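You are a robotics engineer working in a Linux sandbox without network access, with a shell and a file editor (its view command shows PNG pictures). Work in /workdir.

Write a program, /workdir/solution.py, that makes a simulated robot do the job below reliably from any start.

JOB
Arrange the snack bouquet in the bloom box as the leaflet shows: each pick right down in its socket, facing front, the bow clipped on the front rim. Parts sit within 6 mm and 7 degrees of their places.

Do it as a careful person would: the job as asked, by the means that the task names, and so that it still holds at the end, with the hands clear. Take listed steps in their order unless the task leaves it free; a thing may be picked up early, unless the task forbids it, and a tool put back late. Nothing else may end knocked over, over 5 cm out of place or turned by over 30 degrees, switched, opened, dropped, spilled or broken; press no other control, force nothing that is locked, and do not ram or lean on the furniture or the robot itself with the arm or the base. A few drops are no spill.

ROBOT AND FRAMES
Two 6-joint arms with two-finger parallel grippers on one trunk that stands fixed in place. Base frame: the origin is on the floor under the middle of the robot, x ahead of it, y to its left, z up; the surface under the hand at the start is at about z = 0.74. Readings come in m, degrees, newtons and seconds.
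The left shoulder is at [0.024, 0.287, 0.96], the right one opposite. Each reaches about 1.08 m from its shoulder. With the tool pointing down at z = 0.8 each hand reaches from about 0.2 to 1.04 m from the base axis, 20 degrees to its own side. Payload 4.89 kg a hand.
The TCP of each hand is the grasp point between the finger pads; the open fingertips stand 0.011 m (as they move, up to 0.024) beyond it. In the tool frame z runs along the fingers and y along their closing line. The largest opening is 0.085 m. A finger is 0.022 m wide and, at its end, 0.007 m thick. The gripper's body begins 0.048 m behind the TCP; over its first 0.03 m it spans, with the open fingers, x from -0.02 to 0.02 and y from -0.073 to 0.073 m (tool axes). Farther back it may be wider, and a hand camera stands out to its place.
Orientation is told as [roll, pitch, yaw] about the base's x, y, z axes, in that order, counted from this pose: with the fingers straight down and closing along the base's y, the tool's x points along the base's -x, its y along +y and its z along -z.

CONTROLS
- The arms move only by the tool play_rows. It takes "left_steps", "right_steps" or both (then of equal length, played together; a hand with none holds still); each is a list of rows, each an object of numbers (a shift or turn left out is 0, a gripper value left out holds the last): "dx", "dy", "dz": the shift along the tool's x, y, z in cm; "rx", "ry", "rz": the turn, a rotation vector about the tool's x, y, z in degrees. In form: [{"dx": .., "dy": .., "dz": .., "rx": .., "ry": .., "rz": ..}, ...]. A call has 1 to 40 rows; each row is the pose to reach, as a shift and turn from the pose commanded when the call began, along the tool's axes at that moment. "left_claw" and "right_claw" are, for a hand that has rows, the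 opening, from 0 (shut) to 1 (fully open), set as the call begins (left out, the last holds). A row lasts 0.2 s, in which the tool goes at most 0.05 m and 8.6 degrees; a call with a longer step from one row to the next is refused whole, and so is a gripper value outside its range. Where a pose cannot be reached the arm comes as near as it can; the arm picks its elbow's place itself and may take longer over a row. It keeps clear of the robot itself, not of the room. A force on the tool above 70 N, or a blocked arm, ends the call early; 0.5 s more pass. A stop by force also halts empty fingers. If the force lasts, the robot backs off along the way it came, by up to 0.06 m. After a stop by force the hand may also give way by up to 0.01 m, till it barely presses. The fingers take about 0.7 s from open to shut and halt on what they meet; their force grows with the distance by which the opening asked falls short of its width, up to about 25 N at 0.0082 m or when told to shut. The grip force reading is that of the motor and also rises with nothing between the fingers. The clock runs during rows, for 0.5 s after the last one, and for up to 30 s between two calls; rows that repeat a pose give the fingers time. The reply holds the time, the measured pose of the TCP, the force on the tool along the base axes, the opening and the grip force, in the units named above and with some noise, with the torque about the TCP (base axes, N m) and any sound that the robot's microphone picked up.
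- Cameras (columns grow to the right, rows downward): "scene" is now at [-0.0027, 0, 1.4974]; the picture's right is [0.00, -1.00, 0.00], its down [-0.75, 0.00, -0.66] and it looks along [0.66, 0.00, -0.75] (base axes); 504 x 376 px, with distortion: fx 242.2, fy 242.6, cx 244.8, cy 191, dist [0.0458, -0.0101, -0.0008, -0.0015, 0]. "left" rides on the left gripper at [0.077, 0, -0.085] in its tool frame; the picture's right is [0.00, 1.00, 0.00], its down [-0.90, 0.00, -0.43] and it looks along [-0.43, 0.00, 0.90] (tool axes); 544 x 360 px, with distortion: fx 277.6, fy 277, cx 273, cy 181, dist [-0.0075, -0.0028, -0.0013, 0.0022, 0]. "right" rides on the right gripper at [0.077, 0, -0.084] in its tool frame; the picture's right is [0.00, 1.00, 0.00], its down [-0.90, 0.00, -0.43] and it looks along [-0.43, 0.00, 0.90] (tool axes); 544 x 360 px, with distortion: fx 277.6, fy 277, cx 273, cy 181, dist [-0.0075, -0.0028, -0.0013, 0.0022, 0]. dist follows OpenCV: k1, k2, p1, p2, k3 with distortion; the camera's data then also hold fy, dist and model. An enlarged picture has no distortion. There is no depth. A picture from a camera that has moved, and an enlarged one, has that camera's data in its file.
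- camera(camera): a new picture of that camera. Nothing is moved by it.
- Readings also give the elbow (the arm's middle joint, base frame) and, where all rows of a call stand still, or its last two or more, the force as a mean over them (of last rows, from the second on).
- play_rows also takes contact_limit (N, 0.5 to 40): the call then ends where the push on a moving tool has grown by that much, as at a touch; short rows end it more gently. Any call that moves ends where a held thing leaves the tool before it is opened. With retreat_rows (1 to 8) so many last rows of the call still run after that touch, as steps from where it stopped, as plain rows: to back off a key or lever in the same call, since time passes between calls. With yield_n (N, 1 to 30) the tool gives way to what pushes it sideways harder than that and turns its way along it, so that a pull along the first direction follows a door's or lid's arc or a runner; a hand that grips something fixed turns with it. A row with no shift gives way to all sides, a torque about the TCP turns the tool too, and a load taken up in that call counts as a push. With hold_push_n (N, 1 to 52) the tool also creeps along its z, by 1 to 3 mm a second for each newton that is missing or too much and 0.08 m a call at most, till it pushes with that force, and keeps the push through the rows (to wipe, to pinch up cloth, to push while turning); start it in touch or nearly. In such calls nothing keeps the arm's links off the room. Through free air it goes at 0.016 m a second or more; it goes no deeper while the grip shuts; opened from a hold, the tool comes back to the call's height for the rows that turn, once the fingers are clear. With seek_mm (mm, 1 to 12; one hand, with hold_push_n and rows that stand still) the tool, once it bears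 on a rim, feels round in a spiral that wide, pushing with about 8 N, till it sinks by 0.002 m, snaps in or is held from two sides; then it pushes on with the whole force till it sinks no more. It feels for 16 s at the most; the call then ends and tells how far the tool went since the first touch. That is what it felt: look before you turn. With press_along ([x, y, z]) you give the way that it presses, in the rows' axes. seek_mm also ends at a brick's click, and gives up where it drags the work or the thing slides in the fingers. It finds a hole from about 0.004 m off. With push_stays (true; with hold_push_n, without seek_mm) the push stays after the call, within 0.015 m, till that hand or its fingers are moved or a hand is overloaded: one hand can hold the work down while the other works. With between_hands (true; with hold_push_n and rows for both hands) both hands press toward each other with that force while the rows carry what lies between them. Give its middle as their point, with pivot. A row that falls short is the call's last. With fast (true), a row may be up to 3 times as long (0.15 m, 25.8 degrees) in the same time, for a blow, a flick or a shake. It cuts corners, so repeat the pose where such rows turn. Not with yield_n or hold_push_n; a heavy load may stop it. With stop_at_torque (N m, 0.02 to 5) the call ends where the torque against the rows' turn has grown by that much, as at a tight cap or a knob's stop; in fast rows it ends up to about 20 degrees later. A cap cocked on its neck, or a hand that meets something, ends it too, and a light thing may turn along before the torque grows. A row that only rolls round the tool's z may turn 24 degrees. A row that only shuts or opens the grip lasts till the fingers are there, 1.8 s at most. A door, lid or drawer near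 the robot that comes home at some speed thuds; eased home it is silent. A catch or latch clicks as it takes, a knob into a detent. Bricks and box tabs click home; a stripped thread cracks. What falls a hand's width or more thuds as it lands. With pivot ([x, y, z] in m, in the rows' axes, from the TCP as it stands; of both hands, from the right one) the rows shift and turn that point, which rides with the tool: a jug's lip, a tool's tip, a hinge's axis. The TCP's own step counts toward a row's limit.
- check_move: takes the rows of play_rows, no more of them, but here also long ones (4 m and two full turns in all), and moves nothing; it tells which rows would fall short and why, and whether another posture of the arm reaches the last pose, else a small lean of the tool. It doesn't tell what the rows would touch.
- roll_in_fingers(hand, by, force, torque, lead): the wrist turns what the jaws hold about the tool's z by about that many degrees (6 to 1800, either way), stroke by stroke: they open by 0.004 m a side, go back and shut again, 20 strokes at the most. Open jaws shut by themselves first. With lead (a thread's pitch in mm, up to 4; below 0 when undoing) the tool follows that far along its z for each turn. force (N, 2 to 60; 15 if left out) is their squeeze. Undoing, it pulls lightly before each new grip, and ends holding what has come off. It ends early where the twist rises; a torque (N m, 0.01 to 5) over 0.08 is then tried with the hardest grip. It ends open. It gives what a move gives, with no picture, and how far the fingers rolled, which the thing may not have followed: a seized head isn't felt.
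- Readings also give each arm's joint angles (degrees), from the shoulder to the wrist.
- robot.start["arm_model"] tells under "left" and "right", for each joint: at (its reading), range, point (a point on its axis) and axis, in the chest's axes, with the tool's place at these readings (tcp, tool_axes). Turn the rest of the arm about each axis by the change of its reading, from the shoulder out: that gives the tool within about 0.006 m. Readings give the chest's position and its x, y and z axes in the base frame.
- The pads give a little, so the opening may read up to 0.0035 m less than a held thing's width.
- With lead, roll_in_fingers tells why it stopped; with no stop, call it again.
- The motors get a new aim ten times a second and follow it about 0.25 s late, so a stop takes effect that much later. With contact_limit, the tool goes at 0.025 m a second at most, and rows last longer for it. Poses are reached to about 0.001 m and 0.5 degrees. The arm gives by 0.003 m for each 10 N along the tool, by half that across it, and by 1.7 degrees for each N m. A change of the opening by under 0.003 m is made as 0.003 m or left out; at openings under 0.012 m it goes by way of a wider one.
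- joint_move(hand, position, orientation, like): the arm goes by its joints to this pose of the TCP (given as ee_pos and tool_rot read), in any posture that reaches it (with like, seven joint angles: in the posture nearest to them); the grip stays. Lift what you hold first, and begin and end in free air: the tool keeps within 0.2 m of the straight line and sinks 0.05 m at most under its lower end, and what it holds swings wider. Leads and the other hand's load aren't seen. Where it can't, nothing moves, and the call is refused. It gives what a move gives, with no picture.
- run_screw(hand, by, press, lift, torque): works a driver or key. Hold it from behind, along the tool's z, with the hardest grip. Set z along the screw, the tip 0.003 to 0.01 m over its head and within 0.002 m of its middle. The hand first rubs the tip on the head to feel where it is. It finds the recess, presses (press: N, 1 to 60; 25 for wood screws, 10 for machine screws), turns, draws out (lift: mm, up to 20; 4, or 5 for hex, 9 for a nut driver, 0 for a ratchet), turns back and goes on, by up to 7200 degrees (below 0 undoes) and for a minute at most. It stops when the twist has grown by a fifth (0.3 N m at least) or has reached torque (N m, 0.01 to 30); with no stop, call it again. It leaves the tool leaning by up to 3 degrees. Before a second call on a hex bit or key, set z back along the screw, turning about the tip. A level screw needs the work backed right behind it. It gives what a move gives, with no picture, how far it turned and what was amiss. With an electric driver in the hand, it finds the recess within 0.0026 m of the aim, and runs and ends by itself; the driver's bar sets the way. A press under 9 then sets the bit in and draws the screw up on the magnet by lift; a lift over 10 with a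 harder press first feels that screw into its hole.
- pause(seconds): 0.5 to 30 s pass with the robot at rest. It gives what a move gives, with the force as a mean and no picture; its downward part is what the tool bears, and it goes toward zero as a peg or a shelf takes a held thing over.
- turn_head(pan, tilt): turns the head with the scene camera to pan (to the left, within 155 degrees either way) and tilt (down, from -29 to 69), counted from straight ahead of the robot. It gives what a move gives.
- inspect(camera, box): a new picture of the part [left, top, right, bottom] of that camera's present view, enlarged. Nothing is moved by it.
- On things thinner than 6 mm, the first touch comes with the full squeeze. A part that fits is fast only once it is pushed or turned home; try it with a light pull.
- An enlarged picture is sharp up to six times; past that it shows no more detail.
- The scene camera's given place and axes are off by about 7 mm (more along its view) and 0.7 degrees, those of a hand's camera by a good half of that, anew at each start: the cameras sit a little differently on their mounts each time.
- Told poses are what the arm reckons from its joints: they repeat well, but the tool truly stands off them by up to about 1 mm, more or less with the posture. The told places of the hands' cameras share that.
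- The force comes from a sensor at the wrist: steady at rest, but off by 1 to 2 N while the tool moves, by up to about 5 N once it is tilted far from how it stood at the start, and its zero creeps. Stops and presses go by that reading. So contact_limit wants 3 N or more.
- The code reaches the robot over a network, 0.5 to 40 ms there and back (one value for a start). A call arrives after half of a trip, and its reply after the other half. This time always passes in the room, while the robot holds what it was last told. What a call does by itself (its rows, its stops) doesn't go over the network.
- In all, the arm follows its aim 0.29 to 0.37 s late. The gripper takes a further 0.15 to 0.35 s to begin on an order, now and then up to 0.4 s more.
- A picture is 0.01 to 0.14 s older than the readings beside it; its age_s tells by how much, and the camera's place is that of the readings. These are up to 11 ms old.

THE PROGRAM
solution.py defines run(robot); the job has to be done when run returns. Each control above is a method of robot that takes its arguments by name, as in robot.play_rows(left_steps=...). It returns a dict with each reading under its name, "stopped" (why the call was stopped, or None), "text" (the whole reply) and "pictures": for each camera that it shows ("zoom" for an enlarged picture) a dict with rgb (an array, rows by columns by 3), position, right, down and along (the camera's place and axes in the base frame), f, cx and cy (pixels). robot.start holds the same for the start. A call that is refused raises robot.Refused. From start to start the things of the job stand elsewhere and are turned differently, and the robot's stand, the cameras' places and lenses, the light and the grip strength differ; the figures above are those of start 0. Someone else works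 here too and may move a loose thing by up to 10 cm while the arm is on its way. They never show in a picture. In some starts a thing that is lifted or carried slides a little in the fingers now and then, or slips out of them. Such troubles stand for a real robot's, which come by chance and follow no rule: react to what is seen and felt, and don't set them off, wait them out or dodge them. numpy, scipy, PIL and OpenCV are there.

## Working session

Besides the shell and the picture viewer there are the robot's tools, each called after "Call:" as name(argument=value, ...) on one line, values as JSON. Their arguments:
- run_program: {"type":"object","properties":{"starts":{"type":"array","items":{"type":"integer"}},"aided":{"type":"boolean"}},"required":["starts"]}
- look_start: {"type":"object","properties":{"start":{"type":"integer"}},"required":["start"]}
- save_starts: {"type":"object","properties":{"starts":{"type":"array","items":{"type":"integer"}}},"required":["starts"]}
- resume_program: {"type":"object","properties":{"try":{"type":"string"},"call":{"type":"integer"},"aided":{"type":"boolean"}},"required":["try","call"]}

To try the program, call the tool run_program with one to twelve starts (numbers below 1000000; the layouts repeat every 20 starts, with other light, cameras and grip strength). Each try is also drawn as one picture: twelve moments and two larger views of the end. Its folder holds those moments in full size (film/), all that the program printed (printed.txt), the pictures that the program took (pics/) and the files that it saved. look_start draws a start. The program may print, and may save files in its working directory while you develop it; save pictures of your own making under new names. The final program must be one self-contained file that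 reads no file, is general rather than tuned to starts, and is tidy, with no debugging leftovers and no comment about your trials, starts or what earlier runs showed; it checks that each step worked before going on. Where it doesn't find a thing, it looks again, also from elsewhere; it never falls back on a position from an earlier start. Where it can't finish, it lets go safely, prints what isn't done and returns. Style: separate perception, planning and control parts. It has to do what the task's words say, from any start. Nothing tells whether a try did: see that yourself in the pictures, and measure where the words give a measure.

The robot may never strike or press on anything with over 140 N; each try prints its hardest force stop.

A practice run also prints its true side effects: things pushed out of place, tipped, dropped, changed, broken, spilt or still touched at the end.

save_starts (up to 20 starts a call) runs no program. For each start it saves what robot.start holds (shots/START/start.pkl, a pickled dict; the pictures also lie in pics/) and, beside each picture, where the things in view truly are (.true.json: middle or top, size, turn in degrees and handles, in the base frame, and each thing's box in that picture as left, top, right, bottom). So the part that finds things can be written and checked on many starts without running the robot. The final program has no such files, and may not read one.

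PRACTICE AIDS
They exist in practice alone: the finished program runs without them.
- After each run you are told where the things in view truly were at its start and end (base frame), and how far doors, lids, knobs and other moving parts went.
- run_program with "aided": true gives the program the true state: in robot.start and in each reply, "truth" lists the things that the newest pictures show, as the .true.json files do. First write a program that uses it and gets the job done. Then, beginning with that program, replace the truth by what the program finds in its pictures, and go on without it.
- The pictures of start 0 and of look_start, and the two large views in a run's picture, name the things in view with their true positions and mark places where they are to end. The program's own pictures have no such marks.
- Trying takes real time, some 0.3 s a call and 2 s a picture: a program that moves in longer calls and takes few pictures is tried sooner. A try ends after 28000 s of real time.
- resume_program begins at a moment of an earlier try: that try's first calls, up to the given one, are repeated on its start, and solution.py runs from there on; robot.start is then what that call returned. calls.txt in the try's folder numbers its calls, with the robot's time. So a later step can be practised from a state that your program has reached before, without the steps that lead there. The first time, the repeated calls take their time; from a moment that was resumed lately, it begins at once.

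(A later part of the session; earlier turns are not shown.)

```bash
cd /workdir && cat src/40_planning.py
```

```text
# ======================================================================================
# Planning
# ======================================================================================

UP = np.array([0, 0, 1.0])
TABLETOP = block((0, 1500), 1500, (640, 740))
TRUNK = block((-250, 130), 330, (700, 1100)) + block((-120, 70), 110, (1100, 1600))
LIFT = 0.048
LEVERS = np.radians([0.8, 0.8, 0.7, 0.5, 0.5, 0.15])  # about how far a degree of each joint moves things


class Trouble(Exception):
    """A step could not be done as planned."""


class NoWay(Trouble):
    """No plan was found, and trying again from the same state will not find one."""


class World:
    """All that is known of the table."""

    def __init__(self, hands):
        self.hands, self.box, self.racks, self.parts = hands, None, [], []
        self.clutter = block((450, 1500), 1500, (740, 1010))
        self.bare = []      # places on the table
        self.missing = []   # (kind, where it was last)

    def other(self, hand):
        return self.hands[hand is self.hands[0]]

    def load(self, carrier):
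        return [part for part in self.parts if part.carrier is carrier]

    def waiting(self, kind):
        return [part for part in self.parts if part.model is kind and not part.home]

    def open_sockets(self):
        """The empty sockets of the box and the racks, as (stand, pose on it)."""
        sockets = [(self.box, seat) for seat in SOCKETS]
        sockets += [(rack, seat) for rack, (_, seats) in zip(self.racks, RACKS) for kind, seat in seats if kind is not BOW]
        return [(stand, seat) for stand, seat in sockets if all(apart(seat, part.local)[0] > 0.017 for part in self.load(stand))]

    def cargo(self, carrier):
        """Solids of a carrier's load, in its own frame."""
        return join(part.model.solids.at(part.local) for part in self.load(carrier))

    def things(self, *without):
        """Solids of the things and arms, but for those named and what these carry."""
        things = [thing for thing in [self.box] + self.racks + self.parts if thing and thing.carrier not in without]
        return join(each.solids() for each in things + self.hands if each not in without)

    def mover(self, hand, gap, *without, load=Solids(), more=Solids()):
        fixed = self.things(hand, *without) + self.clutter + TABLETOP + TRUNK + more
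        return Mover(hand.arm, gripper(gap) + load, fixed)

    def carrier(self, hand, *without):
        """The mover for a hand as it is, with what it holds."""
        return self.mover(hand, hand.gap, *without, load=self.cargo(hand))


def travel(a, b):
    """About how far an arm moves between postures."""
    return np.linalg.norm((a - b) * LEVERS, axis=-1)


class Mover:
    """An arm with its tool among solids that stand still."""

    def __init__(self, arm, tool, fixed):
        self.arm, self.fixed = arm, fixed
        self.body = arm.links[1:] + tool
        self.frame = np.minimum(np.arange(1, len(self.body) + 1), 4)

    def room(self, q, limit):
        poses = self.arm.frames(q)[:, self.frame] @ self.body.poses
        return np.concatenate([gaps(part, self.body.halves, self.fixed, limit)
                               for part in np.array_split(poses, 1 + len(poses) // 40)])

    def strain(self, tools, least, ample=0.02):
        """How awkward each series of tool poses is; inf if out of reach, or with less room than the least."""
        q = self.arm.joints(tools)
        fine = self.arm.allows(q).all(1)
        cost = np.full(len(tools), np.inf)
        if fine.any():
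            q, tools = q[fine], tools[fine]
            room = self.room(q.reshape(-1, 6), ample).reshape(q.shape[:2]).min(1)
            awkward = 2 * (1 + tools[..., 2, 2]) + ramp(q[..., 2], 40, 14) ** 2 + ramp(np.abs(q[..., 5]), 150, 170) / 2
            cost[fine] = np.where(room < np.broadcast_to(least, len(fine))[fine], np.inf, 3 * (1 - room / ample) ** 2 + awkward.max(1))
        return cost

    def stopovers(self, start, goal, count):
        """Postures to try between two tool poses: next to either of them, and anywhere between."""
        tools = []
        for T in (start, goal):
            ways = np.vstack([np.zeros(3), T[:3, 0], -T[:3, 0], T[:3, 1], -T[:3, 1], (-1, 0, 0)]) * (1, 1, 0)
            tools += [pose(way * far + UP * high) @ T for way in ways for far in (0.05, 0.12) for high in (0.02, 0.1, 0.2)]
            tools += [T @ shift(z=-back) for back in (0.04, 0.1)] + [pose(UP * 0.28) @ T]
        q = self.arm.joints(np.array([start, goal]))
        blends = self.arm.tool(q[0] + RANDOM.uniform(-0.1, 1.1, (count, 6)) * (q[1] - q[0]))
        blends[:, :3, 3] += RANDOM.uniform((-0.2, -0.15, -0.03), (0.04, 0.15, 0.28), (count, 3))
        q = self.arm.joints(np.concatenate([tools, blends]))
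        return q[self.arm.allows(q)]

    def route(self, start, goal, slope, count, trail):
        """Postures from one tool pose to another. The room asked for grows with the distance from both."""
        ends = np.array([start, goal])
        nodes = self.arm.joints(ends)
        if not np.isfinite(nodes).all():
            return None
        spare = self.room(nodes, 0.03)
        if spare[1] < -0.004:
            return None

        def clear(q):
            far = np.linalg.norm(self.arm.tool(q)[:, None, :3, 3] - ends[:, :3, 3], axis=2)
            return self.room(q, 0.03) > np.minimum(spare + slope * far, 0.012 + 0.12 * slope).min(1) - 0.002

        def passable(a, b):
            count = int(travel(a, b) / 0.008) + 2
            return all(clear(np.linspace(a, b, n)).all() for n in (8, count))

        if passable(*nodes):
            return nodes
        more = np.unique(np.vstack([self.stopovers(start, goal, count), *trail]), axis=0)
        nodes = np.vstack([nodes, more[clear(more)]])
        cost, proven = travel(nodes[:, None], nodes) ** 1.2 + 0.06, set()
        for _ in range(4 * count):
            length, before = dijkstra(cost, indices=1, return_predecessors=True)
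            if np.isinf(length[0]):
                break
            path = [0]
            while path[-1] != 1:
                path.append(before[path[-1]])
            for a, b in zip(path, path[1:]):
                if (a, b) not in proven and not passable(nodes[a], nodes[b]):
                    cost[a, b] = cost[b, a] = np.inf
                    break
                proven.add((a, b))
            else:
                return nodes[path]
        return None


def plan_route(world, hand, tool, efforts):
    """Postures that take the hand to a pose with as much room as can be had, or None."""
    mover = world.carrier(hand)
    routes = (mover.route(hand.pose, tool, slope, count, hand.trail[-12:]) for slope, count in efforts)
    return next((route for route in routes if route is not None), None)


def backed_off(tools, up, distance):
    """Tool poses drawn back from a part: as nearly along up as the pads can slide."""
    closing = tools[..., :3, 1]
    away = tools.copy()
    away[..., :3, 3] += distance * unit(up - (closing @ up)[..., None] * closing)
    return away


def sights(target, headings, tilts, distances):
    """Tool poses whose camera has the target in the part of its picture that the fingers leave free."""
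    aim = np.radians(17)
    aims = CAMERA[:3, 3] + np.outer(distances, (-np.sin(aim), 0, np.cos(aim)))
    turns = turn("z", headings)[:, None] @ turn("y", np.degrees(aim) - np.array(tilts)) @ DOWN
    return (pose(target) @ turns[:, :, None] @ placed(-aims)).reshape(-1, 4, 4)


def outlooks(mover, points, screen, tilts, distances):
    """Tool poses from which the camera sees the points past the screen, the camera's places, and what each costs."""
    tools = sights(points.mean(0), np.arange(0, 360, 15), tilts, distances)
    cost = mover.strain(tools[:, None], 0.02, 0.04) / 2
    eyes = (tools @ CAMERA)[:, :3, 3]
    for k in np.flatnonzero(np.isfinite(cost)):
        hidden = screen.hide(eyes[k], points).mean()
        cost[k] += 6 * hidden if hidden < 0.8 else np.inf
    fine = np.isfinite(cost)
    return tools[fine], eyes[fine], cost[fine]


def viewpoints(mover, points, screen, count, tilts, distances):
    """Tool poses for seeing the points from different sides."""
    tools, eyes, cost = outlooks(mover, points, screen, tilts, distances)
    bearings, chosen = unit((eyes - points.mean(0))[:, :2]), []
    while len(chosen) < count and np.isfinite(cost).any():
        k = cost.argmin()
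        chosen.append(tools[k])
        alike = bearings @ bearings[k]
        cost += np.where(alike > 0.9, np.inf, 1.5 * alike)
    return sorted(chosen, key=lambda T: mover.arm.joints(T)[5])


def above(world, hand, tool, thing):
    """The tool pose raised, as far as the arm allows, until the hand and its load are over a thing and its load."""
    lowest = (gripper(hand.gap) + world.cargo(hand)).at(tool).corners()[:, 2].min()
    highest = (thing.model.solids + world.cargo(thing)).at(thing.pose).corners()[:, 2].max()
    tools = placed(np.outer(np.linspace(max(highest + 0.02 - lowest, 0), 0, 8), UP), tool[None])
    return tools[np.isfinite(world.carrier(hand, world.other(hand)).strain(tools[:, None], 0.005)).argmax()]


def top_grips(kind):
    """Tool poses in a part's frame that take it from above, and how little each is liked."""
    if kind is BOW:  # across its loops, with the fingers in front of the box's wall
        options = [(turn("y", roll) @ turn("x", lean) @ shift(y=-0.011) @ turn("z", 90), (lean / 45) ** 2 + abs(roll) / 9)
                   for lean in range(0, 57, 7) for roll in range(-18, 19, 6)]
    else:
        options = [(turn("y", lean) @ shift(z=-0.0125), (lean / 36) ** 2) for lean in range(-42, 43, 7)]
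    grips = [pose(kind.hold) @ T @ turn("z", side) @ DOWN @ shift(z=-fingertip(kind.thickness))
             for T, _ in options for side in (0, 180)]
    return np.array(grips), np.repeat([cost for _, cost in options], 2)


def strain_at(world, hand, part, place, grips):
    """The strain of taking the part up from a place, or of setting it there, with each grip."""
    mover = world.mover(hand, part.model.opening, part, world.other(hand))
    tools = np.stack([backed_off(place @ grips, place[:3, 2], d) for d in np.linspace(0, LIFT, 5)], 1)
    return mover.strain(tools, 0.001, 0.012)


def plan_fetch(world, part, seat):
    """The cost, the hand and the grip that take a part from its rack to its seat in the box."""
    grips, dislike = top_grips(part.model)
    dislike = dislike + part.misses * RANDOM.random(len(grips))
    costs = np.array([dislike + strain_at(world, hand, part, part.pose, grips)
                      + strain_at(world, hand, part, world.box.pose @ seat, grips)
                      + 2 * np.linalg.norm((hand.arm.base - part.pose)[:2, 3]) for hand in world.hands])
    side, k = np.unravel_index(costs.argmin(), costs.shape)
    return costs.min(), world.hands[side], grips[k]


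def gauge_views(world, hand, kind, tool, place):
    """The cost of two poses from which the other hand's camera sees a part that the hand holds at a place, and the poses.

    They look across its foot, about at right angles to each other: aslant at a pick, along the slot of the bow.
    """
    helper, holder, points = world.other(hand), hand.solids(tool), apply(place, kind.foot)
    mover = world.mover(helper, helper.gap, hand, more=holder + kind.solids.at(place))
    stands = world.things(*world.hands)
    tools, eyes, cost = outlooks(mover, points, holder + stands + kind.solids.only("").at(place), (45, 60), (0.23, 0.27))
    if not len(tools):
        return np.inf, []
    rays, q = unit(apply(inv(place), eyes) - kind.foot.mean(0)), helper.arm.joints(tools)
    bearings = unit(rays[:, :2])
    cost += [stands.hide(eye, 2.5 * points - 1.5 * eye).mean() for eye in eyes]
    cost += 6 * ramp(np.abs(rays[:, 2]), 0.6, 0.95) + 0.2 * travel(q, helper.arm.joints(helper.home))
    first, both = (30 * bearings[:, 1] ** 2, cost) if kind is BOW else (0, cost + 4 * ramp(np.abs(rays[:, 1]), 0.5, 0.15))
    pairs = (first + both)[:, None] + both + 8 * (bearings @ bearings.T) ** 4 + 0.5 * travel(q[:, None], q)
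    return pairs.min(), tools[list(np.unravel_index(pairs.argmin(), pairs.shape))]


def plan_station(world, hand, part, goal):
    """A tool pose over bare table, on the way to the goal, where the other hand can look at the held part."""
    points = np.concatenate([world.bare + UP * height for height in (0.09, 0.17)])
    places = placed(points, turn("z", np.arange(0, 360, 30)))
    tools = places @ inv(part.local)
    detour = sum(travel(hand.arm.joints(tools), hand.arm.joints(T)) for T in (hand.pose, goal))
    rank = np.repeat(np.tile(np.arange(len(world.bare)), 2), 12)
    cost = (world.carrier(hand, world.other(hand)).strain(tools[:, None], 0.025, 0.05) + np.nan_to_num(detour)
            + 0.1 * rank + 5 * places[:, 2, 3])
    totals = {k: cost[k] + gauge_views(world, hand, part.model, tools[k], places[k])[0]
              for k in np.argsort(cost)[:16] if np.isfinite(cost[k])}
    if not np.isfinite(min(totals.values(), default=np.inf)):
        raise NoWay(f"no room to look at the {part.model.name} in the hand")
    return tools[min(totals, key=totals.get)]


def plan_laying(world, hand, part):
    """The tool pose that puts a held part on bare table, as low as the hand can get it."""
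    body = (gripper(hand.gap + 0.016) + world.cargo(hand)).corners()
    turns = turn("z", np.arange(0, 360, 30))[:, None] @ turn("x", np.arange(-90, 91, 15)) @ pose(-part.model.hold)
    tools = placed(world.bare[:6], turns.reshape(-1, 4, 4)) @ inv(part.local)
    tools[:, 2, 3] += TABLE - apply(tools, body)[..., 2].min(1)
    heights = apply(tools @ part.local, part.model.head)[..., 2].mean(1) - TABLE
    cost = (world.carrier(hand, world.other(hand)).strain((pose(UP * LIFT) @ tools)[:, None], 0.025, 0.04) + 40 * heights
            + np.where(hand.arm.allows(hand.arm.joints(tools)), 0, np.inf) + 0.1 * np.repeat(np.arange(6), len(tools) // 6))
    if np.isinf(cost.min()):
        raise NoWay(f"no room to lay the {part.model.name} down")
    return tools[cost.argmin()]


def plan_press(world, bow, seat):
    """The hand, and its pose in the box's frame, whose shut fingertips bear on the top of the bow once that is home."""
    box, options = world.box, list(itertools.product(range(28, 64, 7), (0, -12, 12), (0, 90, 180, 270)))
    presses = np.array([seat @ shift(0, -0.005, 0.0007) @ turn("y", roll) @ turn("x", lean)
                        @ shift(y=0.011 if spin % 180 else 0.007) @ turn("z", spin) @ DOWN @ shift(z=-fingertip(0))
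                        for lean, roll, spin in options])
    series = box.pose @ np.stack([pose(UP * height) @ presses for height in (0, 0.015, 0.03)], 1)
    picks = join(part.solids() for part in world.load(box) if part is not bow)
    costs = np.array([world.mover(hand, 0, box, world.other(hand)).strain(series, 0.002)
                      + Mover(hand.arm, gripper(0), picks).strain(series, -0.005, 0.008)
                      + 0.5 * np.nan_to_num(travel(hand.arm.joints(series[:, 0]), hand.arm.joints(hand.pose)))
                      + [abs(roll) / 12 for _, roll, _ in options] for hand in world.hands])
    if np.isinf(costs.min()):
        raise NoWay("no room to press the bow down")
    side, k = np.unravel_index(costs.argmin(), costs.shape)
    return world.hands[side], presses[k]


def plan_pinch(world, hand, part):
    """Ways to pinch a loose pick from above by its stick or its packet: (cost, grip, width, opening), the best first."""
    kind, along = part.model, part.pose[:3, 2]
    across = unit(np.cross(UP, along))
    level = pose(part.pose[:3, 3], np.column_stack([along, across, np.cross(along, across)]))
    others = world.things(hand, world.other(hand), part) + world.clutter
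    others, head = others[others.colours != "wood"], part.solids().only("").grown(-0.002)
    ground = (TABLETOP + join(rack.solids().only("wood") for rack in world.racks)).at(shift(z=-0.0035))  # is felt for
    holds = [(0.008, 0.0, np.arange(0.014, kind.bare - 0.0105, 0.006), (0.006, 0.004, 0.002), others + head, 1.0)]
    if kind.thickness > 0.01 and abs(part.pose[2, 0]) < 0.5:
        holds.append((2 * kind.solids.halves[-1, 0], -0.007, kind.bare + np.array([0.02, 0.034]), (0.005, 0.002), others, 0.0))
    ways = []
    for (width, y, heights, depths, fixed, base), spare in itertools.product(holds, (0.014, 0.007)):
        z, depth, lean, tilt, side = np.array(list(itertools.product(
            heights, depths, range(-45, 46, 15), (0, -12, 12, -24, 24), (0, 180)))).T
        tools = (pose(part.pose[:3, 1] * y) @ level @ twist(np.outer(z, np.eye(6)[0]) - np.outer(depth, np.eye(6)[2]))
                 @ turn("x", tilt) @ turn("y", lean) @ turn("z", side) @ DOWN @ shift(z=-fingertip(width)))
        cost = base + np.abs(lean) / 30 + np.abs(tilt) / 8 + 0.002 / depth + 10 * np.abs(z - 0.03) + 0.008 / spare
        cost += part.misses * RANDOM.random(len(cost))
        for gap in (width, width + spare):
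            cost[np.isinf(Mover(hand.arm, gripper(gap), ground).strain(tools[:, None], 0.0003 + 0.003 * (tilt != 0)))] = np.inf
        tools, cost = tools[np.isfinite(cost)], cost[np.isfinite(cost)]
        series = tools[:, None] @ placed(np.outer((0, -0.01, -0.025, -LIFT), UP))
        cost += Mover(hand.arm, gripper(width + spare), fixed).strain(series, 0.0005, 0.008)
        ways += [(c, inv(part.pose) @ tool, width, width + spare) for c, tool in zip(cost, tools) if np.isfinite(c)]
    return sorted(ways, key=lambda way: way[0])


def plan_taking(world, giver, kind, tool, place, grips, costs):
    """The cost and the grip with which the other hand takes a pick that the giver holds at a place."""
    taking = world.mover(world.other(giver), kind.opening, giver, more=giver.solids(tool, 0.03))
    tools = np.stack([backed_off(place @ grips, place[:3, 2], d) for d in (0, LIFT / 2, LIFT)], 1)
    total = costs + taking.strain(tools, 0.004, 0.02)
    return total.min(), grips[total.argmin()]


def plan_meeting(world, giver, kind, pinch, grips, costs):
    """Where the giver offers a pinched pick to the other hand: the cost and the pick's pose."""
    taker, best = world.other(giver), (np.inf, None)
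    turns = turn("z", np.arange(0, 360, 30))[:, None] @ turn("x", np.array([-60, -45, -30, 30, 45, 60])) @ pose(-kind.hold)
    places = placed(np.concatenate([world.bare[:4] + UP * height for height in (0.17, 0.25)]), turns.reshape(-1, 4, 4))
    giving = world.mover(giver, 0.01, taker, load=kind.solids.at(inv(pinch)))
    offer = giving.strain((places @ pinch)[:, None], 0.025, 0.05) + 5 * (places[:, 2, 3] - TABLE)
    lean = 2 * (1 - places[:, 2, 2]) - 1.5 * places[:, 1, 2] * taker.arm.sign
    for k in np.argsort(offer + lean)[:16]:
        if np.isfinite(offer[k]):
            cost = offer[k] + plan_taking(world, giver, kind, places[k] @ pinch, places[k], grips, costs)[0]
            if cost < best[0]:
                cost += gauge_views(world, giver, kind, places[k] @ pinch, places[k])[0] / 2
            if cost < best[0]:
                best = cost, places[k]
    return best


def box_grips(world, hand, part, seat):
    """The grips from above, and the cost of setting the part in its seat with each."""
    grips, dislike = top_grips(part.model)
    return grips, dislike + strain_at(world, hand, part, world.box.pose @ seat, grips)


def plan_rescue(world, part, seat):
    """For a lying pick: the hand that pinches it for the other one, its grip, the width gripped and the opening."""
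    plans = []
    for giver in world.hands:
        grips, costs = box_grips(world, world.other(giver), part, seat)
        for cost, pinch, *gaps_used in plan_pinch(world, giver, part)[:6] if np.isfinite(costs).any() else []:
            meeting = plan_meeting(world, giver, part.model, pinch, grips, costs)[0]
            if np.isfinite(meeting):
                plans.append((cost + meeting, giver, pinch, *gaps_used))
                break
    if not plans:
        raise NoWay(f"no way to pick up the {part.model.name} where it lies")
    return min(plans, key=lambda plan: plan[0])[1:]
```

```bash
cd /workdir && sed -n 1,360p src/50_control.py
```

```text
# ======================================================================================
# Control
# ======================================================================================

ROW_KEYS = "dx", "dy", "dz", "rx", "ry", "rz"
TOUCH, FIRM = 4.0, 35.0  # newtons
EMPTY = 0.3 * MM  # shut fingers with nothing between them read less
TRIES = 8
NUDGES = np.array([(0, 0), (0, 0), (0, 1.5), (0, -1.5), (1.5, 0), (-1.5, 0)]) * MM


class Moved(Trouble):
    """The box or a rack is not where it was."""

    def __init__(self, stand):
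        super().__init__(f"the {stand.model.name} is not where it was")
        self.stand = stand


class Eye(Camera):
    """A camera of the robot."""

    def __init__(self, robot, name):
        super().__init__()
        self.robot, self.name = robot, name
        picture = robot.start["pictures"][name]
        self.f, self.centre = picture["f"], np.array([picture["cx"], picture["cy"]])
        self.size = np.array(picture["rgb"].shape[1::-1])
        self.balanced(picture["rgb"])

    def view(self, directions, known, slack=0.4 * MM):
        """An enlarged picture that takes in the directions, which are given in the camera's frame."""
        pixels = np.clip(self.f * directions[:, :2] / np.maximum(directions[:, 2:], 0.01) + self.centre, 0, self.size)
        size = self.size * np.clip((np.ptp(pixels, axis=0) / self.size).max(), 0.2, 1)
        corner = np.clip((pixels.min(0) + pixels.max(0) - size) / 2, 0, self.size - size)
        reply = self.robot.inspect(camera=self.name, box=[int(round(v)) for v in (*corner, *corner + size)])
        return View(reply["pictures"]["zoom"], self, known, slack)


class Hand:
    """One arm with its gripper and camera."""

    def __init__(self, robot, side):
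        self.robot, self.side, self.arm, self.eye = robot, side, Arm(side), Eye(robot, side)
        self.home, self.trail = shift(0.4, 0.62 * self.arm.sign, 1.12) @ DOWN, []
        self.read(robot.start)

    def read(self, reply):
        axes = Rotation.from_euler("xyz", reply[f"{self.side}_tool_rot"], degrees=True).as_matrix()
        self.pose = pose(reply[f"{self.side}_ee_pos"], axes) @ DOWN
        self.gap = reply[f"{self.side}_finger_gap"]

    def solids(self, tool=None, gap=None):
        tool = self.pose if tool is None else tool
        links = self.arm.links.at(self.arm.frames(np.nan_to_num(self.arm.joints(tool)))[:4])
        return links + gripper(self.gap if gap is None else gap).at(tool)

    def view(self, points, margin, known, slack=0.4 * MM):
        local = apply(inv(self.pose @ CAMERA @ self.eye.mount), points)
        return self.eye.view((local[:, None] + CORNERS * (margin, margin, 0)).reshape(-1, 3), known, slack)

    def play(self, tools, **options):
        """Go through the tool poses, a row for each; True if a touch has ended the move."""
        steps = untwist(inv(self.pose) @ tools) * np.repeat((100, 180 / np.pi), 3)
        rows = [dict(zip(ROW_KEYS, step)) for step in steps.tolist()]
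        try:
            reply = self.robot.play_rows(**{f"{self.side}_steps": rows + rows[-1:]}, **options)
        except self.robot.Refused as refusal:
            raise Trouble(str(refusal)) from refusal
        self.read(reply)
        why = reply["stopped"]
        if why and "as much as was asked" not in why:
            raise Trouble(why)
        return bool(why)

    def fingers(self, gap):
        self.play(np.repeat(self.pose[None], 3, 0), **{f"{self.side}_claw": min(gap / FULL_GAP, 1.0)})

    def is_empty(self):
        self.fingers(0)
        return self.gap < EMPTY

    def swing(self, q, pace):
        """Go straight in the joints, easing off and on."""
        start = self.arm.joints(self.pose)
        self.trail.append(start)
        tools = self.arm.tool(np.linspace(start, q, 41))
        length, angle = apart(tools[:-1], tools[1:])
        rows = 40 * max(length.max() / 0.042, angle.max() / 7.6) / pace
        calls = int(rows // 35) + 1
        speeds = np.convolve(np.ones(int(rows / calls) + 1), np.ones(3))
        for call in range(calls):
            self.play(self.arm.tool(start + np.outer(call + speeds.cumsum() / speeds.sum(), q - start) / calls))

    def line(self, tool):
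        self.play(between(self.pose, tool))

    def feel(self, tool, step, force=TOUCH):
        """Go straight and slowly; True if a touch has ended the move."""
        return self.play(between(self.pose, tool, step), contact_limit=force)

    def force(self):
        reply = self.robot.pause(seconds=1.5)
        self.read(reply)
        return np.array(reply[f"{self.side}_contact_force"])

    def bear_down(self, force):
        """Press straight down from where the tool touches."""
        self.play(np.repeat(self.pose[None], 20, 0), hold_push_n=force, press_along=(-self.pose[2, :3]).tolist())

    def is_caught(self, free):
        """Whether what is held resists a light pull; free is the force on it in free air."""
        slack = 0
        while slack < 4:
            push = (self.force() - free) @ UP
            if push < -1.5:
                return True
            slack += 1 if push < 1 else 0.3
            self.line(pose(UP * (1 + max(push, 0) / 4) * MM) @ self.pose)
        return False

    def settle(self, tool):
        """Take out what is left of the error at a pose."""
        for _ in range(2):
            distance, angle = apart(self.pose, tool)
            if distance > 0.3 * MM or angle > 0.12:
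                self.line(tool)


class Job:
    def __init__(self, robot):
        self.robot, self.head = robot, Eye(robot, "scene")
        self.hands = [Hand(robot, "left"), Hand(robot, "right")]
        self.world = World(self.hands)
        self.surfaces = []

    # ---- moving ----

    def move(self, hand, tool, first=True):
        """Take the hand to a pose, round all that is known; the other hand makes way if it has to."""
        world, other = self.world, self.world.other(hand)
        route = plan_route(world, hand, tool, [(0.15, 120), (0.1, 300)])
        if route is None and first and not world.load(other):
            with contextlib.suppress(Trouble):
                self.move(other, other.home, first=False)
        if route is None:
            route = plan_route(world, hand, tool, [(0.1, 300), (0.05, 400), (0.0, 400)])
        if route is None:
            raise NoWay(f"no free way for the {hand.side} hand")
        for q in route[1:]:
            hand.swing(q, 0.8 if world.load(hand) else 1.0)
        if apart(hand.pose, tool)[0] > 0.005:
            raise Trouble(f"the {hand.side} hand did not get where it was sent")

    def rest(self, hand):
        if apart(hand.pose, hand.home)[0] > 0.01:
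            self.move(hand, hand.home)

    def arms(self):
        return join(hand.solids() for hand in self.hands).grown(0.0015)

    def nearest_hand(self, place):
        free = [hand for hand in self.hands if not self.world.load(hand)]
        return min(free, key=lambda hand: np.linalg.norm(hand.arm.base[:2, 3] - place[:2]))

    # ---- looking ----

    def look_round(self, hand, points, margin, known, count, tilts, distances, screen=Solids()):
        """Pictures of the points from several sides, past the screen and what is known to stand round them."""
        world = self.world
        if not world.load(world.other(hand)):
            self.rest(world.other(hand))
        if hand.gap < 0.08:
            hand.fingers(FULL_GAP)
        views = []
        for tool in viewpoints(world.carrier(hand), points, known + screen + world.clutter, count, tilts, distances):
            self.move(hand, tool)
            views.append(hand.view(points, margin, known + self.arms()))
        if len(views) < 2:
            raise Trouble("no place to look from")
        return views

    def overview(self, pan, tilt):
        self.robot.turn_head(pan=pan, tilt=tilt)
        return self.head.view(CORNERS[1::2] * (0.6, 0.4, 1), self.arms())

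    def find_stands(self):
        """Where the box and the racks stand, roughly."""
        world, places = self.world, on_table(np.arange(0.3, 1.1, 0.008), np.arange(-0.7, 0.7, 0.008))
        stands = [Thing(BOX, np.eye(4))] + [Thing(model, np.eye(4)) for model, _ in RACKS]
        parts = [Thing(kind, seat, rack) for rack, (_, seats) in zip(stands[1:], RACKS) for kind, seat in seats]
        wanted = list(stands)
        for pan, tilt in ((0, 50), (22, 50), (-22, 50), (0, 40), (0, 62)):
            view = self.overview(pan, tilt)
            if not len(world.bare):
                world.bare = bare_places([view])
            for stand in list(wanted):
                stand.local, score = find_stand([view], stand.model, [p for p in parts if p.carrier is stand], places)
                if score > 0.1:
                    wanted.remove(stand)
            if not wanted:
                world.box, world.racks, world.parts = stands[0], stands[1:], parts
                return
        raise Trouble(f"the {wanted[0].model.name} is not to be seen")

    def scan(self, rack):
        """Three pictures a little apart, for what else stands round the rack and the box."""
        hand, behind = self.nearest_hand(rack.pose[:3, 3]), rack.pose[:3, 1]
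        target = (rack.pose + self.world.box.pose)[:3, 3] / 2 + 0.1 * behind + 0.12 * UP
        heading = np.degrees(np.arctan2(behind[1], behind[0]))
        tools = sights(target, heading + np.array([0, -20, 20]), (45, 35), (0.5, 0.56))
        tools = tools[:, None] @ CAMERA @ placed(np.array([(0, 0, 0), (0.04, 0, 0), (0, -0.04, 0)])) @ inv(CAMERA)
        cost = self.world.carrier(hand).strain(tools, 0.02, 0.04) + 0.1 * np.arange(len(tools))
        views = []
        for tool in tools[cost.argmin()]:
            self.move(hand, tool)
            views.append(hand.eye.view(CORNERS[1::2], self.arms()))
        self.surfaces.append((views[0], surface_points(views)))
        self.rest(hand)

    def map_clutter(self, tolerance):
        points = np.concatenate([apply(view.pose, local) for view, local in self.surfaces])
        points = points[points[:, 2] > TABLE + 0.035]
        beside = self.world.things(*self.hands).distance(points * (1, 1, 0) + UP * TABLE) > tolerance
        self.world.clutter = columns_under(points[beside])

    def calibrate(self, hand):
        """How the hand's camera sits on its mount, and where the box stands, from all round the box."""
        box = self.world.box
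        for _ in range(2):
            views = self.look_round(hand, apply(box.pose, ring(95, 56, 60)), 0.03,
                                    self.world.things(box, *self.hands), 6, (10, 25, 40), (0.24, 0.3, 0.36))
            guess, _ = find_stand(views, BOX, [], around(box.pose[:3, 3], 0.12, 0.008))
            found = fit(views, BOX.solids, guess, spread_of(0.01, 3) * LEVEL, 0.008, spread_of(0.005, 0.4))
            box.local = found.pose
            if found.share > 0.55:
                hand.eye.mount = hand.eye.mount @ found.mount
                return
        raise Trouble("the box does not look as it should")

    def examine(self, rack):
        """Where a rack stands, from close by."""
        points = apply(rack.pose, ring(83, 110, 30))
        views = self.look_round(self.nearest_hand(rack.pose[:3, 3]), points, 0.1, Solids(), 3, (25, 40), (0.36, 0.42))
        self.locate(rack, views, 0.04)

    def search_for(self, stand, views, radius):
        heading = np.degrees(np.arctan2(stand.pose[1, 0], stand.pose[0, 0]))
        return find_stand(views, stand.model, self.world.load(stand), around(stand.pose[:3, 3], radius, 0.008),
                          heading + np.arange(-48, 49, 4))

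    def locate(self, stand, views, radius):
        """Set the pose of the box or a rack from pictures; with a radius, it is first searched for that far."""
        guess = self.search_for(stand, views, radius)[0] if radius else stand.pose
        solids = stand.model.solids + self.world.cargo(stand).grown(0.002).blank()
        found = fit(views, solids, guess, spread_of(0.003, 1) * LEVEL, 0.004 if radius else 0.002)
        if found.share < 0.4 or found.count < 25:
            raise Moved(stand)
        stand.local = found.pose

    def lose(self, part):
        self.world.missing.append((part.model, apply(part.pose, (0, 0, 0))))
        self.world.parts.remove(part)

    def regain(self, kind, place):
        """Enter a missing part at the place where it has been found."""
        world, part = self.world, Thing(kind, place)
        del world.missing[np.argmin([np.linalg.norm(tip - place[:3, 3]) if model is kind else np.inf
                                     for model, tip in world.missing])]
        world.parts.append(part)
        tops = world.clutter.poses[:, :3, 3] + world.clutter.halves * UP
        world.clutter = world.clutter[part.solids().distance(tops) > 0.02]
        return part

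    def spot(self, views, kind, place, radius, *without):
        """The pose of a pick that the pictures show lying near the place, or None."""
        world = self.world
        alike = join(part.solids() for part in world.parts if part not in without) + world.things().only("socket", "holder")
        found, score = find_loose([view.masked(alike.grown(0.002)) for view in views], kind, place, radius)
        return found if score > 0.15 else None

    def survey(self):
        for hand in self.hands:
            self.rest(hand)
        self.find_stands()
        self.surfaces = []
        for rack in self.world.racks:
            self.scan(rack)
        self.map_clutter(0.04)
        for hand in self.hands:
            self.calibrate(hand)
        for rack in self.world.racks:
            self.examine(rack)
        self.map_clutter(0.02)

    def find_again(self, stand):
        """Find the box or a rack after it has been moved."""
        for hand in self.hands:
            self.park(hand)
        place = stand.pose[:3, 3]
        view = self.overview(float(np.degrees(np.arctan2(place[1], place[0]))), 50)
        found, score = self.search_for(stand, [view], 0.15)
        if score > 0.03:
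            stand.local = found
        hand = self.nearest_hand(place)
        self.locate(stand, self.look_round(hand, stand.solids().corners(), 0.06, Solids(), 3, (15, 30), (0.42, 0.5)), 0.1)

    def watch(self, hand, stand):
        """Set the pose of the box or a rack from where the hand is."""
        known = self.world.things(stand, *self.hands) + self.arms() + self.world.cargo(hand).at(hand.pose).grown(0.003)
        self.locate(stand, [hand.view(stand.solids().corners(), 0.01, known)], 0)

    def hover(self, hand, tool, stand):
        """Go high over a tool pose, and see from there that the box or the rack is in its place."""
        self.rest(self.world.other(hand))
        self.move(hand, above(self.world, hand, tool, stand))
        self.watch(hand, stand)

    def hunt(self, kind):
        """Look for a missing pick, where it was last and then all over the table; True if it is found."""
        world = self.world
        last = [np.array([*tip[:2], TABLE]) for model, tip in world.missing if model is kind]
        if not last or kind is BOW:
            return False
        others = sorted(on_table((0.36, 0.56, 0.76), (-0.4, -0.2, 0, 0.2, 0.4)), key=lambda p: np.linalg.norm(p - last[-1]))
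        for place in last[::-1] + others:
            with contextlib.suppress(Trouble):
                views = self.look_round(self.nearest_hand(place), place + ring(70, 70, 5), 0.1, Solids(), 3,
                                        (15, 30, 45), (0.34, 0.42), world.things(*self.hands))
                found = self.spot(views, kind, place, 0.17)
                if found is not None:
                    self.regain(kind, found)
                    return True
        print(f"the {kind.name} is nowhere to be seen")
        return False

    def recover(self, kind, tip):
        """Find a pick that has got away; it may have fallen into a socket, and stand there."""
        world = self.world
        near = [Thing(kind, seat, stand) for stand, seat in world.open_sockets()
                if kind is not BOW and np.linalg.norm((stand.pose @ seat)[:2, 3] - tip[:2]) < 0.05]
        if near:
            points, screen = np.vstack([signs_of(part) for part in near]), world.things(*self.hands)
            views = self.look_round(self.nearest_hand(tip), points, 0.025, Solids(), 3, (35, 50), (0.3, 0.36), screen)
            found = find_standing(views, kind, np.array([part.pose for part in near]), screen)
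            if found is not None:
                self.regain(kind, found).pass_to(min(near, key=lambda part: apart(part.pose, found)[0]).carrier)
                return
        self.hunt(kind)

    def study(self, part):
        """Set the pose of a loose pick from close by."""
        kind, world = part.model, self.world
        for _ in range(3):
            points, screen = apply(part.pose, np.vstack([kind.foot, kind.head])), world.things(part, *self.hands)
            middle = points.mean(0)
            views = self.look_round(self.nearest_hand(middle), points, 0.03, Solids(), 3, (20, 35, 50), (0.24, 0.3, 0.36), screen)
            guess = self.spot(views, kind, middle, 0.08, part)
```

```bash
cd /workdir && sed -n 361,720p src/50_control.py
```

```text
            if guess is None:
                break
            solids = kind.solids + screen.grown(-0.001).at(inv(guess)).blank()
            found = fit(views, solids, guess, spread_of(0.003, (4, 4, 3)), 0.003, step=MM)
            distance, angle = apart(part.pose, guess)
            part.local = found.pose if found.share > 0.4 else guess
            if distance < 0.02 and angle < 60:
                return
        self.lose(part)
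        raise Trouble(f"the {kind.name} is not where it lay")

    def gauge(self, hand, part):
        """Measure how the part sits in the fingers, with the cameras of both hands."""
        helper, kind = self.world.other(hand), part.model
        points, views = apply(part.pose, np.vstack([kind.foot, kind.head])), []
        for tool in gauge_views(self.world, hand, kind, hand.pose, part.pose)[1]:
            self.move(helper, tool)
            views.append(helper.view(points, 0.02, self.arms(), MM))
        if len(views) < 2:
            raise NoWay(f"no room to look at the {kind.name} in the hand")
        found = find_held(views + [hand.view(points, 0.02, self.arms())], part, hand.pose, hand.gap)
        if found is None:
            raise NoWay(f"the {kind.name} is not to be seen in the hand")
        part.local = inv(hand.pose) @ found

    def audit(self, step):
        """Look from several sides at what a step has put in the box, and go after what does not stand there."""
        world, box = self.world, self.world.box
        parts = [part for part in world.load(box) if part.home and part.model in dict(step)]
        points = np.vstack([apply(box.pose, ring(95, 56, 69))] + [signs_of(part) for part in parts])
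        views = self.look_round(self.nearest_hand(box.pose[:3, 3]), points, 0.03, world.things(box, *self.hands), 4,
                                (35, 50), (0.34, 0.42), world.things(*parts, *self.hands))
        self.locate(box, views, 0)
        self.go_after([part for part in parts if presence(views, part, world.things(part, *self.hands)) < 0.6])

    def go_after(self, parts, moved=None):
        """Find parts that have got away, and the box or the rack that has been moved."""
        for part in parts:
            self.lose(part)
        tips = [part.pose[:3, 3] for part in parts]
        if moved:
            self.find_again(moved)
        for part, tip in zip(parts, tips):
            self.recover(part.model, tip)

    # ---- handling ----

    def grasp(self, hand, part, grip, width, pinched=False):
        """From a little way off, close the fingers on a part; at its very end they may touch what it lies on."""
        goal = part.pose @ grip
        part.misses += 1
        if hand.feel(goal, 2 * MM):
            if apart(hand.pose, goal)[0] > 0.006:
                raise Trouble(f"the fingers met something on their way to the {part.model.name}")
            hand.line(hand.pose @ shift(z=fingertip(hand.gap) - fingertip(width)))
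        hand.fingers(0)
        if not max(width - 0.008, EMPTY) < hand.gap < width + 0.006:
            raise Trouble(f"the fingers did not close on the {part.model.name}")
        part.pass_to(hand)
        part.misses, part.pinched = 0, pinched

    def take(self, hand, part, grip):
        """Take a part by its head, and draw it out of where it stands or leans."""
        stand, kind, axis = part.carrier, part.model, part.pose[:3, 2]
        self.rest(self.world.other(hand))
        if stand:
            hand.fingers(FULL_GAP)
            self.hover(hand, backed_off(part.pose @ grip, axis, LIFT), stand)
        hand.fingers(kind.opening)
        self.move(hand, backed_off(part.pose @ grip, axis, LIFT))
        try:
            self.grasp(hand, part, grip, kind.thickness)
        except Trouble:
            gone = hand.gap < EMPTY
            self.withdraw(hand, kind.opening, axis)
            if stand:
                self.move(hand, above(self.world, hand, hand.pose, stand))
                hand.fingers(FULL_GAP)
                self.watch(hand, stand)
                if gone:
                    self.lose(part)
            raise
        hand.feel(pose(axis * LIFT) @ hand.pose, 4 * MM, 12)

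    def pick_up(self, part, seat):
        """Lift a loose pick: by its head if the fingers can get round that, or else with a pinch."""
        world = self.world
        self.study(part)
        cost, hand, grip = plan_fetch(world, part, seat)
        if np.isfinite(cost) and part.misses < 2:
            self.take(hand, part, grip)
            return
        hand, pinch, width, opening = plan_rescue(world, part, seat)
        tool = part.pose @ pinch
        self.rest(world.other(hand))
        hand.fingers(opening)
        self.move(hand, tool @ shift(z=-LIFT))
        view = hand.view(signs_of(part), 0.04, self.arms())
        if presence([view], part, world.things(part, *self.hands)) < 0.25 and not part.misses:
            part.misses += 1
            raise Trouble(f"the {part.model.name} is not where it lay")
        try:
            self.grasp(hand, part, pinch, width, pinched=True)
        except Trouble:
            self.withdraw(hand, opening, -tool[:3, 2])
            raise
        hand.feel(hand.pose @ shift(z=-LIFT), 3 * MM, 12)

    def hand_over(self, giver, part, seat):
        """Give a pinched pick to the other hand, which takes it by its head."""
        world, kind, taker = self.world, part.model, self.world.other(giver)
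        grips, costs = box_grips(world, taker, part, seat)
        _, place = plan_meeting(world, giver, kind, inv(part.local), grips, costs)
        if place is None:
            raise NoWay(f"no room to pass the {kind.name} from hand to hand")
        self.move(giver, place @ inv(part.local))
        self.gauge(giver, part)
        cost, grip = plan_taking(world, giver, kind, giver.pose, part.pose, grips, costs)
        if np.isinf(cost):
            raise NoWay(f"the {kind.name} has slid too far in the fingers")
        taker.fingers(kind.opening)
        self.move(taker, backed_off(part.pose @ grip, part.pose[:3, 2], LIFT))
        try:
            self.grasp(taker, part, grip, kind.thickness)
        except Trouble:
            self.withdraw(taker, kind.opening, part.pose[:3, 2])
            raise
        self.withdraw(giver, giver.gap + 0.02, -giver.pose[:3, 2])
        self.rest(giver)

    def push_in(self, hand, part, tool):
        """Push a pick from just over its socket right down; False if it stops short, or finds nothing that drags on it."""
        axis, halfway = part.pose[:3, 2], part.model.way_in[2][2, 3]

        def left():
            return (hand.pose - tool(0))[:3, 3] @ axis

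        free = hand.force() @ axis
        if hand.feel(tool(halfway), MM, 10) and left() > halfway + 0.005:
            return False
        if hand.force() @ axis - free < 1.5:
            hand.feel(tool(halfway / 2), MM, 10)
            down = hand.force() @ axis
            hand.line(tool(left() + 0.005))
            if down - hand.force() @ axis < 1.5:
                return False
        for force, within in ((9, 0.0015), (16, 0.008), (28, 0.008)):
            hand.feel(tool(-0.009), MM, force)
            if left() < within:
                return True
        return False

    def clip_on(self, hand, part, tool):
        """Push the bow down on the rim as far as the grip holds; False if its clip does not take the rim."""
        free = hand.force()
        hand.feel(tool(part.model.way_in[2][2, 3]), MM, FIRM)
        if not hand.is_caught(free):
            return False
        hand.feel(tool(-0.007), MM, FIRM)
        return True

    def press_home(self, bow, seat):
        """Press the bow right down on the rim with the shut fingertips, no harder than it takes."""
        box = self.world.box
        hand, press = plan_press(self.world, bow, seat)

        def tool(height):
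            return pose(UP * height) @ box.pose @ press

        hand.fingers(FULL_GAP)
        self.hover(hand, tool(0.03), box)
        hand.fingers(0)
        self.move(hand, tool(0.03))
        for force in (15, 28, 40, 50):
            touched = hand.feel(tool(-0.022), MM, force if force <= 40 else TOUCH)
            if force > 40:
                hand.bear_down(force)
            left = (hand.pose - tool(0))[2, 3]
            if left < 0.0025:
                break
        hand.feel(tool(0.03), 3 * MM, 40)
        if not touched or left < -0.006:
            self.go_after([bow])
        if not -0.006 <= left < 0.004:
            raise Trouble("the bow did not go home")
        bow.local, bow.home = seat, True

    def set_in(self, hand, part, seat):
        """Take the held part to its seat and let it go there."""
        world, kind, box = self.world, part.model, self.world.box
        clear, over, _ = (shift(*NUDGES[part.misses % len(NUDGES)]) @ T for T in kind.way_in)

        def tool(offset):
            return box.pose @ seat @ offset @ inv(part.local)

        def lowered(height):
            return tool(shift(*over[:2, 3], height))

        self.move(hand, plan_station(world, hand, part, tool(clear)))
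        self.gauge(hand, part)
        if np.isinf(world.mover(hand, hand.gap, world.other(hand)).strain(np.array([[tool(over), lowered(0)]]), -0.005)):
            raise NoWay(f"no room to put the {kind.name} in as it is held")
        self.hover(hand, tool(clear), box)
        self.move(hand, tool(clear))
        self.watch(hand, box)
        hand.feel(tool(over), 2 * MM)
        hand.settle(tool(over))
        if not (self.clip_on if kind is BOW else self.push_in)(hand, part, lowered):
            part.misses += 1
            hand.feel(tool(over), 2 * MM, 30)
            hand.feel(tool(clear), 2 * MM, 10)
            raise Trouble(f"the {kind.name} did not go into its seat")
        part.carrier, part.home = box, kind is not BOW
        part.local = seat if part.home else seat @ shift(z=0.012)
        self.withdraw(hand, kind.opening, part.pose[:3, 2])

    def withdraw(self, hand, opening, up):
        """Open the fingers and draw them back."""
        hand.fingers(opening)
        hand.feel(backed_off(hand.pose, up, LIFT), 4 * MM, 6)

    def park(self, hand):
        """Take a hand out of the way; one that holds a part stays over the table."""
        if self.world.load(hand):
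            place = self.world.bare[0] + (0, 0.1 * hand.arm.sign, hand.pose[2, 3] - TABLE)
            self.move(hand, above(self.world, hand, pose(place, hand.pose[:3, :3]), self.world.racks[1]))
        else:
            self.rest(hand)

    def lay_down(self, hand, part):
        """Lower a held part onto bare table and let it go."""
        tool = plan_laying(self.world, hand, part)
        self.move(hand, pose(UP * LIFT) @ tool)
        hand.feel(tool, 2 * MM)
        self.lose(part)
        self.withdraw(hand, hand.gap + 0.016, UP)

    # ---- the job ----

    def held(self):
        return [part for hand in self.hands for part in self.world.load(hand)]

    def attempt(self, action, *arguments):
        """The trouble that an action meets, or None. After one, it is made sure of what is held and where things stand."""
        try:
            action(*arguments)
        except Trouble as trouble:
            print(f"Trouble: {trouble}.")
            with contextlib.suppress(Trouble):
                self.go_after([part for part in self.held() if part.carrier.is_empty()], getattr(trouble, "stand", None))
            return trouble
        return None

    def persist(self, action, *arguments):
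        """Whether an action goes through within a few attempts."""
        return any(self.attempt(action, *arguments) is None for _ in range(3))

    def fetch(self, kind, seat, choice):
        """Get a part of the kind into a hand: first one that stands astray in the box, then from a rack, then a loose one."""
        world = self.world
        plans = [(*plan_fetch(world, part, seat), part) for part in world.waiting(kind) if part.carrier]
        plans = sorted((plan for plan in plans if np.isfinite(plan[0])), key=lambda p: (p[3].carrier is not world.box, p[0]))
        plans = plans[:1] + [(0, None, None, part) for part in world.waiting(kind) if not part.carrier]
        if not plans:
            raise NoWay(f"no grip takes the {kind.name} to its place")
        _, hand, grip, part = plans[choice % len(plans)]
        if hand:
            self.take(hand, part, grip)
        else:
            self.pick_up(part, seat)

    def fill(self, kind, seat, choice):
        """Fill one seat, going on from where things stand."""
        for part in self.held():
            if part.model is not kind:
                self.lay_down(part.carrier, part)
        if not (self.held() or kind is BOW and self.world.waiting(BOW)[0].carrier is self.world.box):
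            self.fetch(kind, seat, choice)
        for part in self.held():
            if part.pinched:
                self.hand_over(part.carrier, part, seat)
            self.set_in(part.carrier, part, seat)
        if kind is BOW:
            self.press_home(*self.world.waiting(BOW), seat)

    def empty_seats(self, step):
        return [(kind, seat) for kind, seat in step if not any(part.home and part.local is seat for part in self.world.parts)]

    def let_go(self):
        for _ in range(3):
            for part in self.held():
                self.attempt(self.lay_down, part.carrier, part)

    def work_on(self, step, searching):
        """Fill a step's empty seats; picks that are not at hand are searched for, or else left for later."""
        for kind, seat in self.empty_seats(step):
            stuck = 0
            for choice in range(TRIES):
                if not self.empty_seats([(kind, seat)]) or not (self.world.waiting(kind) or searching and self.hunt(kind)):
                    break
                stuck = stuck + 1 if isinstance(self.attempt(self.fill, kind, seat, choice), NoWay) else 0
                if stuck > 1 and not self.held():
                    break
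                if stuck > 1:
                    self.let_go()
                    stuck = 0
            self.let_go()

    def complete(self, step):
        self.work_on(step, searching=False)
        for _ in range(2):
            self.work_on(step, searching=True)
            self.persist(self.audit, step)
            if not self.empty_seats(step):
                break

    def arrange(self):
        """Do the steps in their order; then try once more what could not be done in its turn."""
        if self.persist(self.survey):
            for step in LEAFLET + LEAFLET:
                if self.empty_seats(step):
                    self.complete(step)

    def finish(self):
        """Leave the hands empty and clear, and tell what is not done."""
        self.let_go()
        for hand in self.hands:
            self.attempt(self.rest, hand)
        for number, step in enumerate(LEAFLET, 1):
            for kind, _ in self.empty_seats(step):
                print(f"Not done: a {kind.name} of step {number} is not in its place.")


def run(robot):
    job = Job(robot)
    try:
        job.arrange()
    finally:
        job.finish()
```

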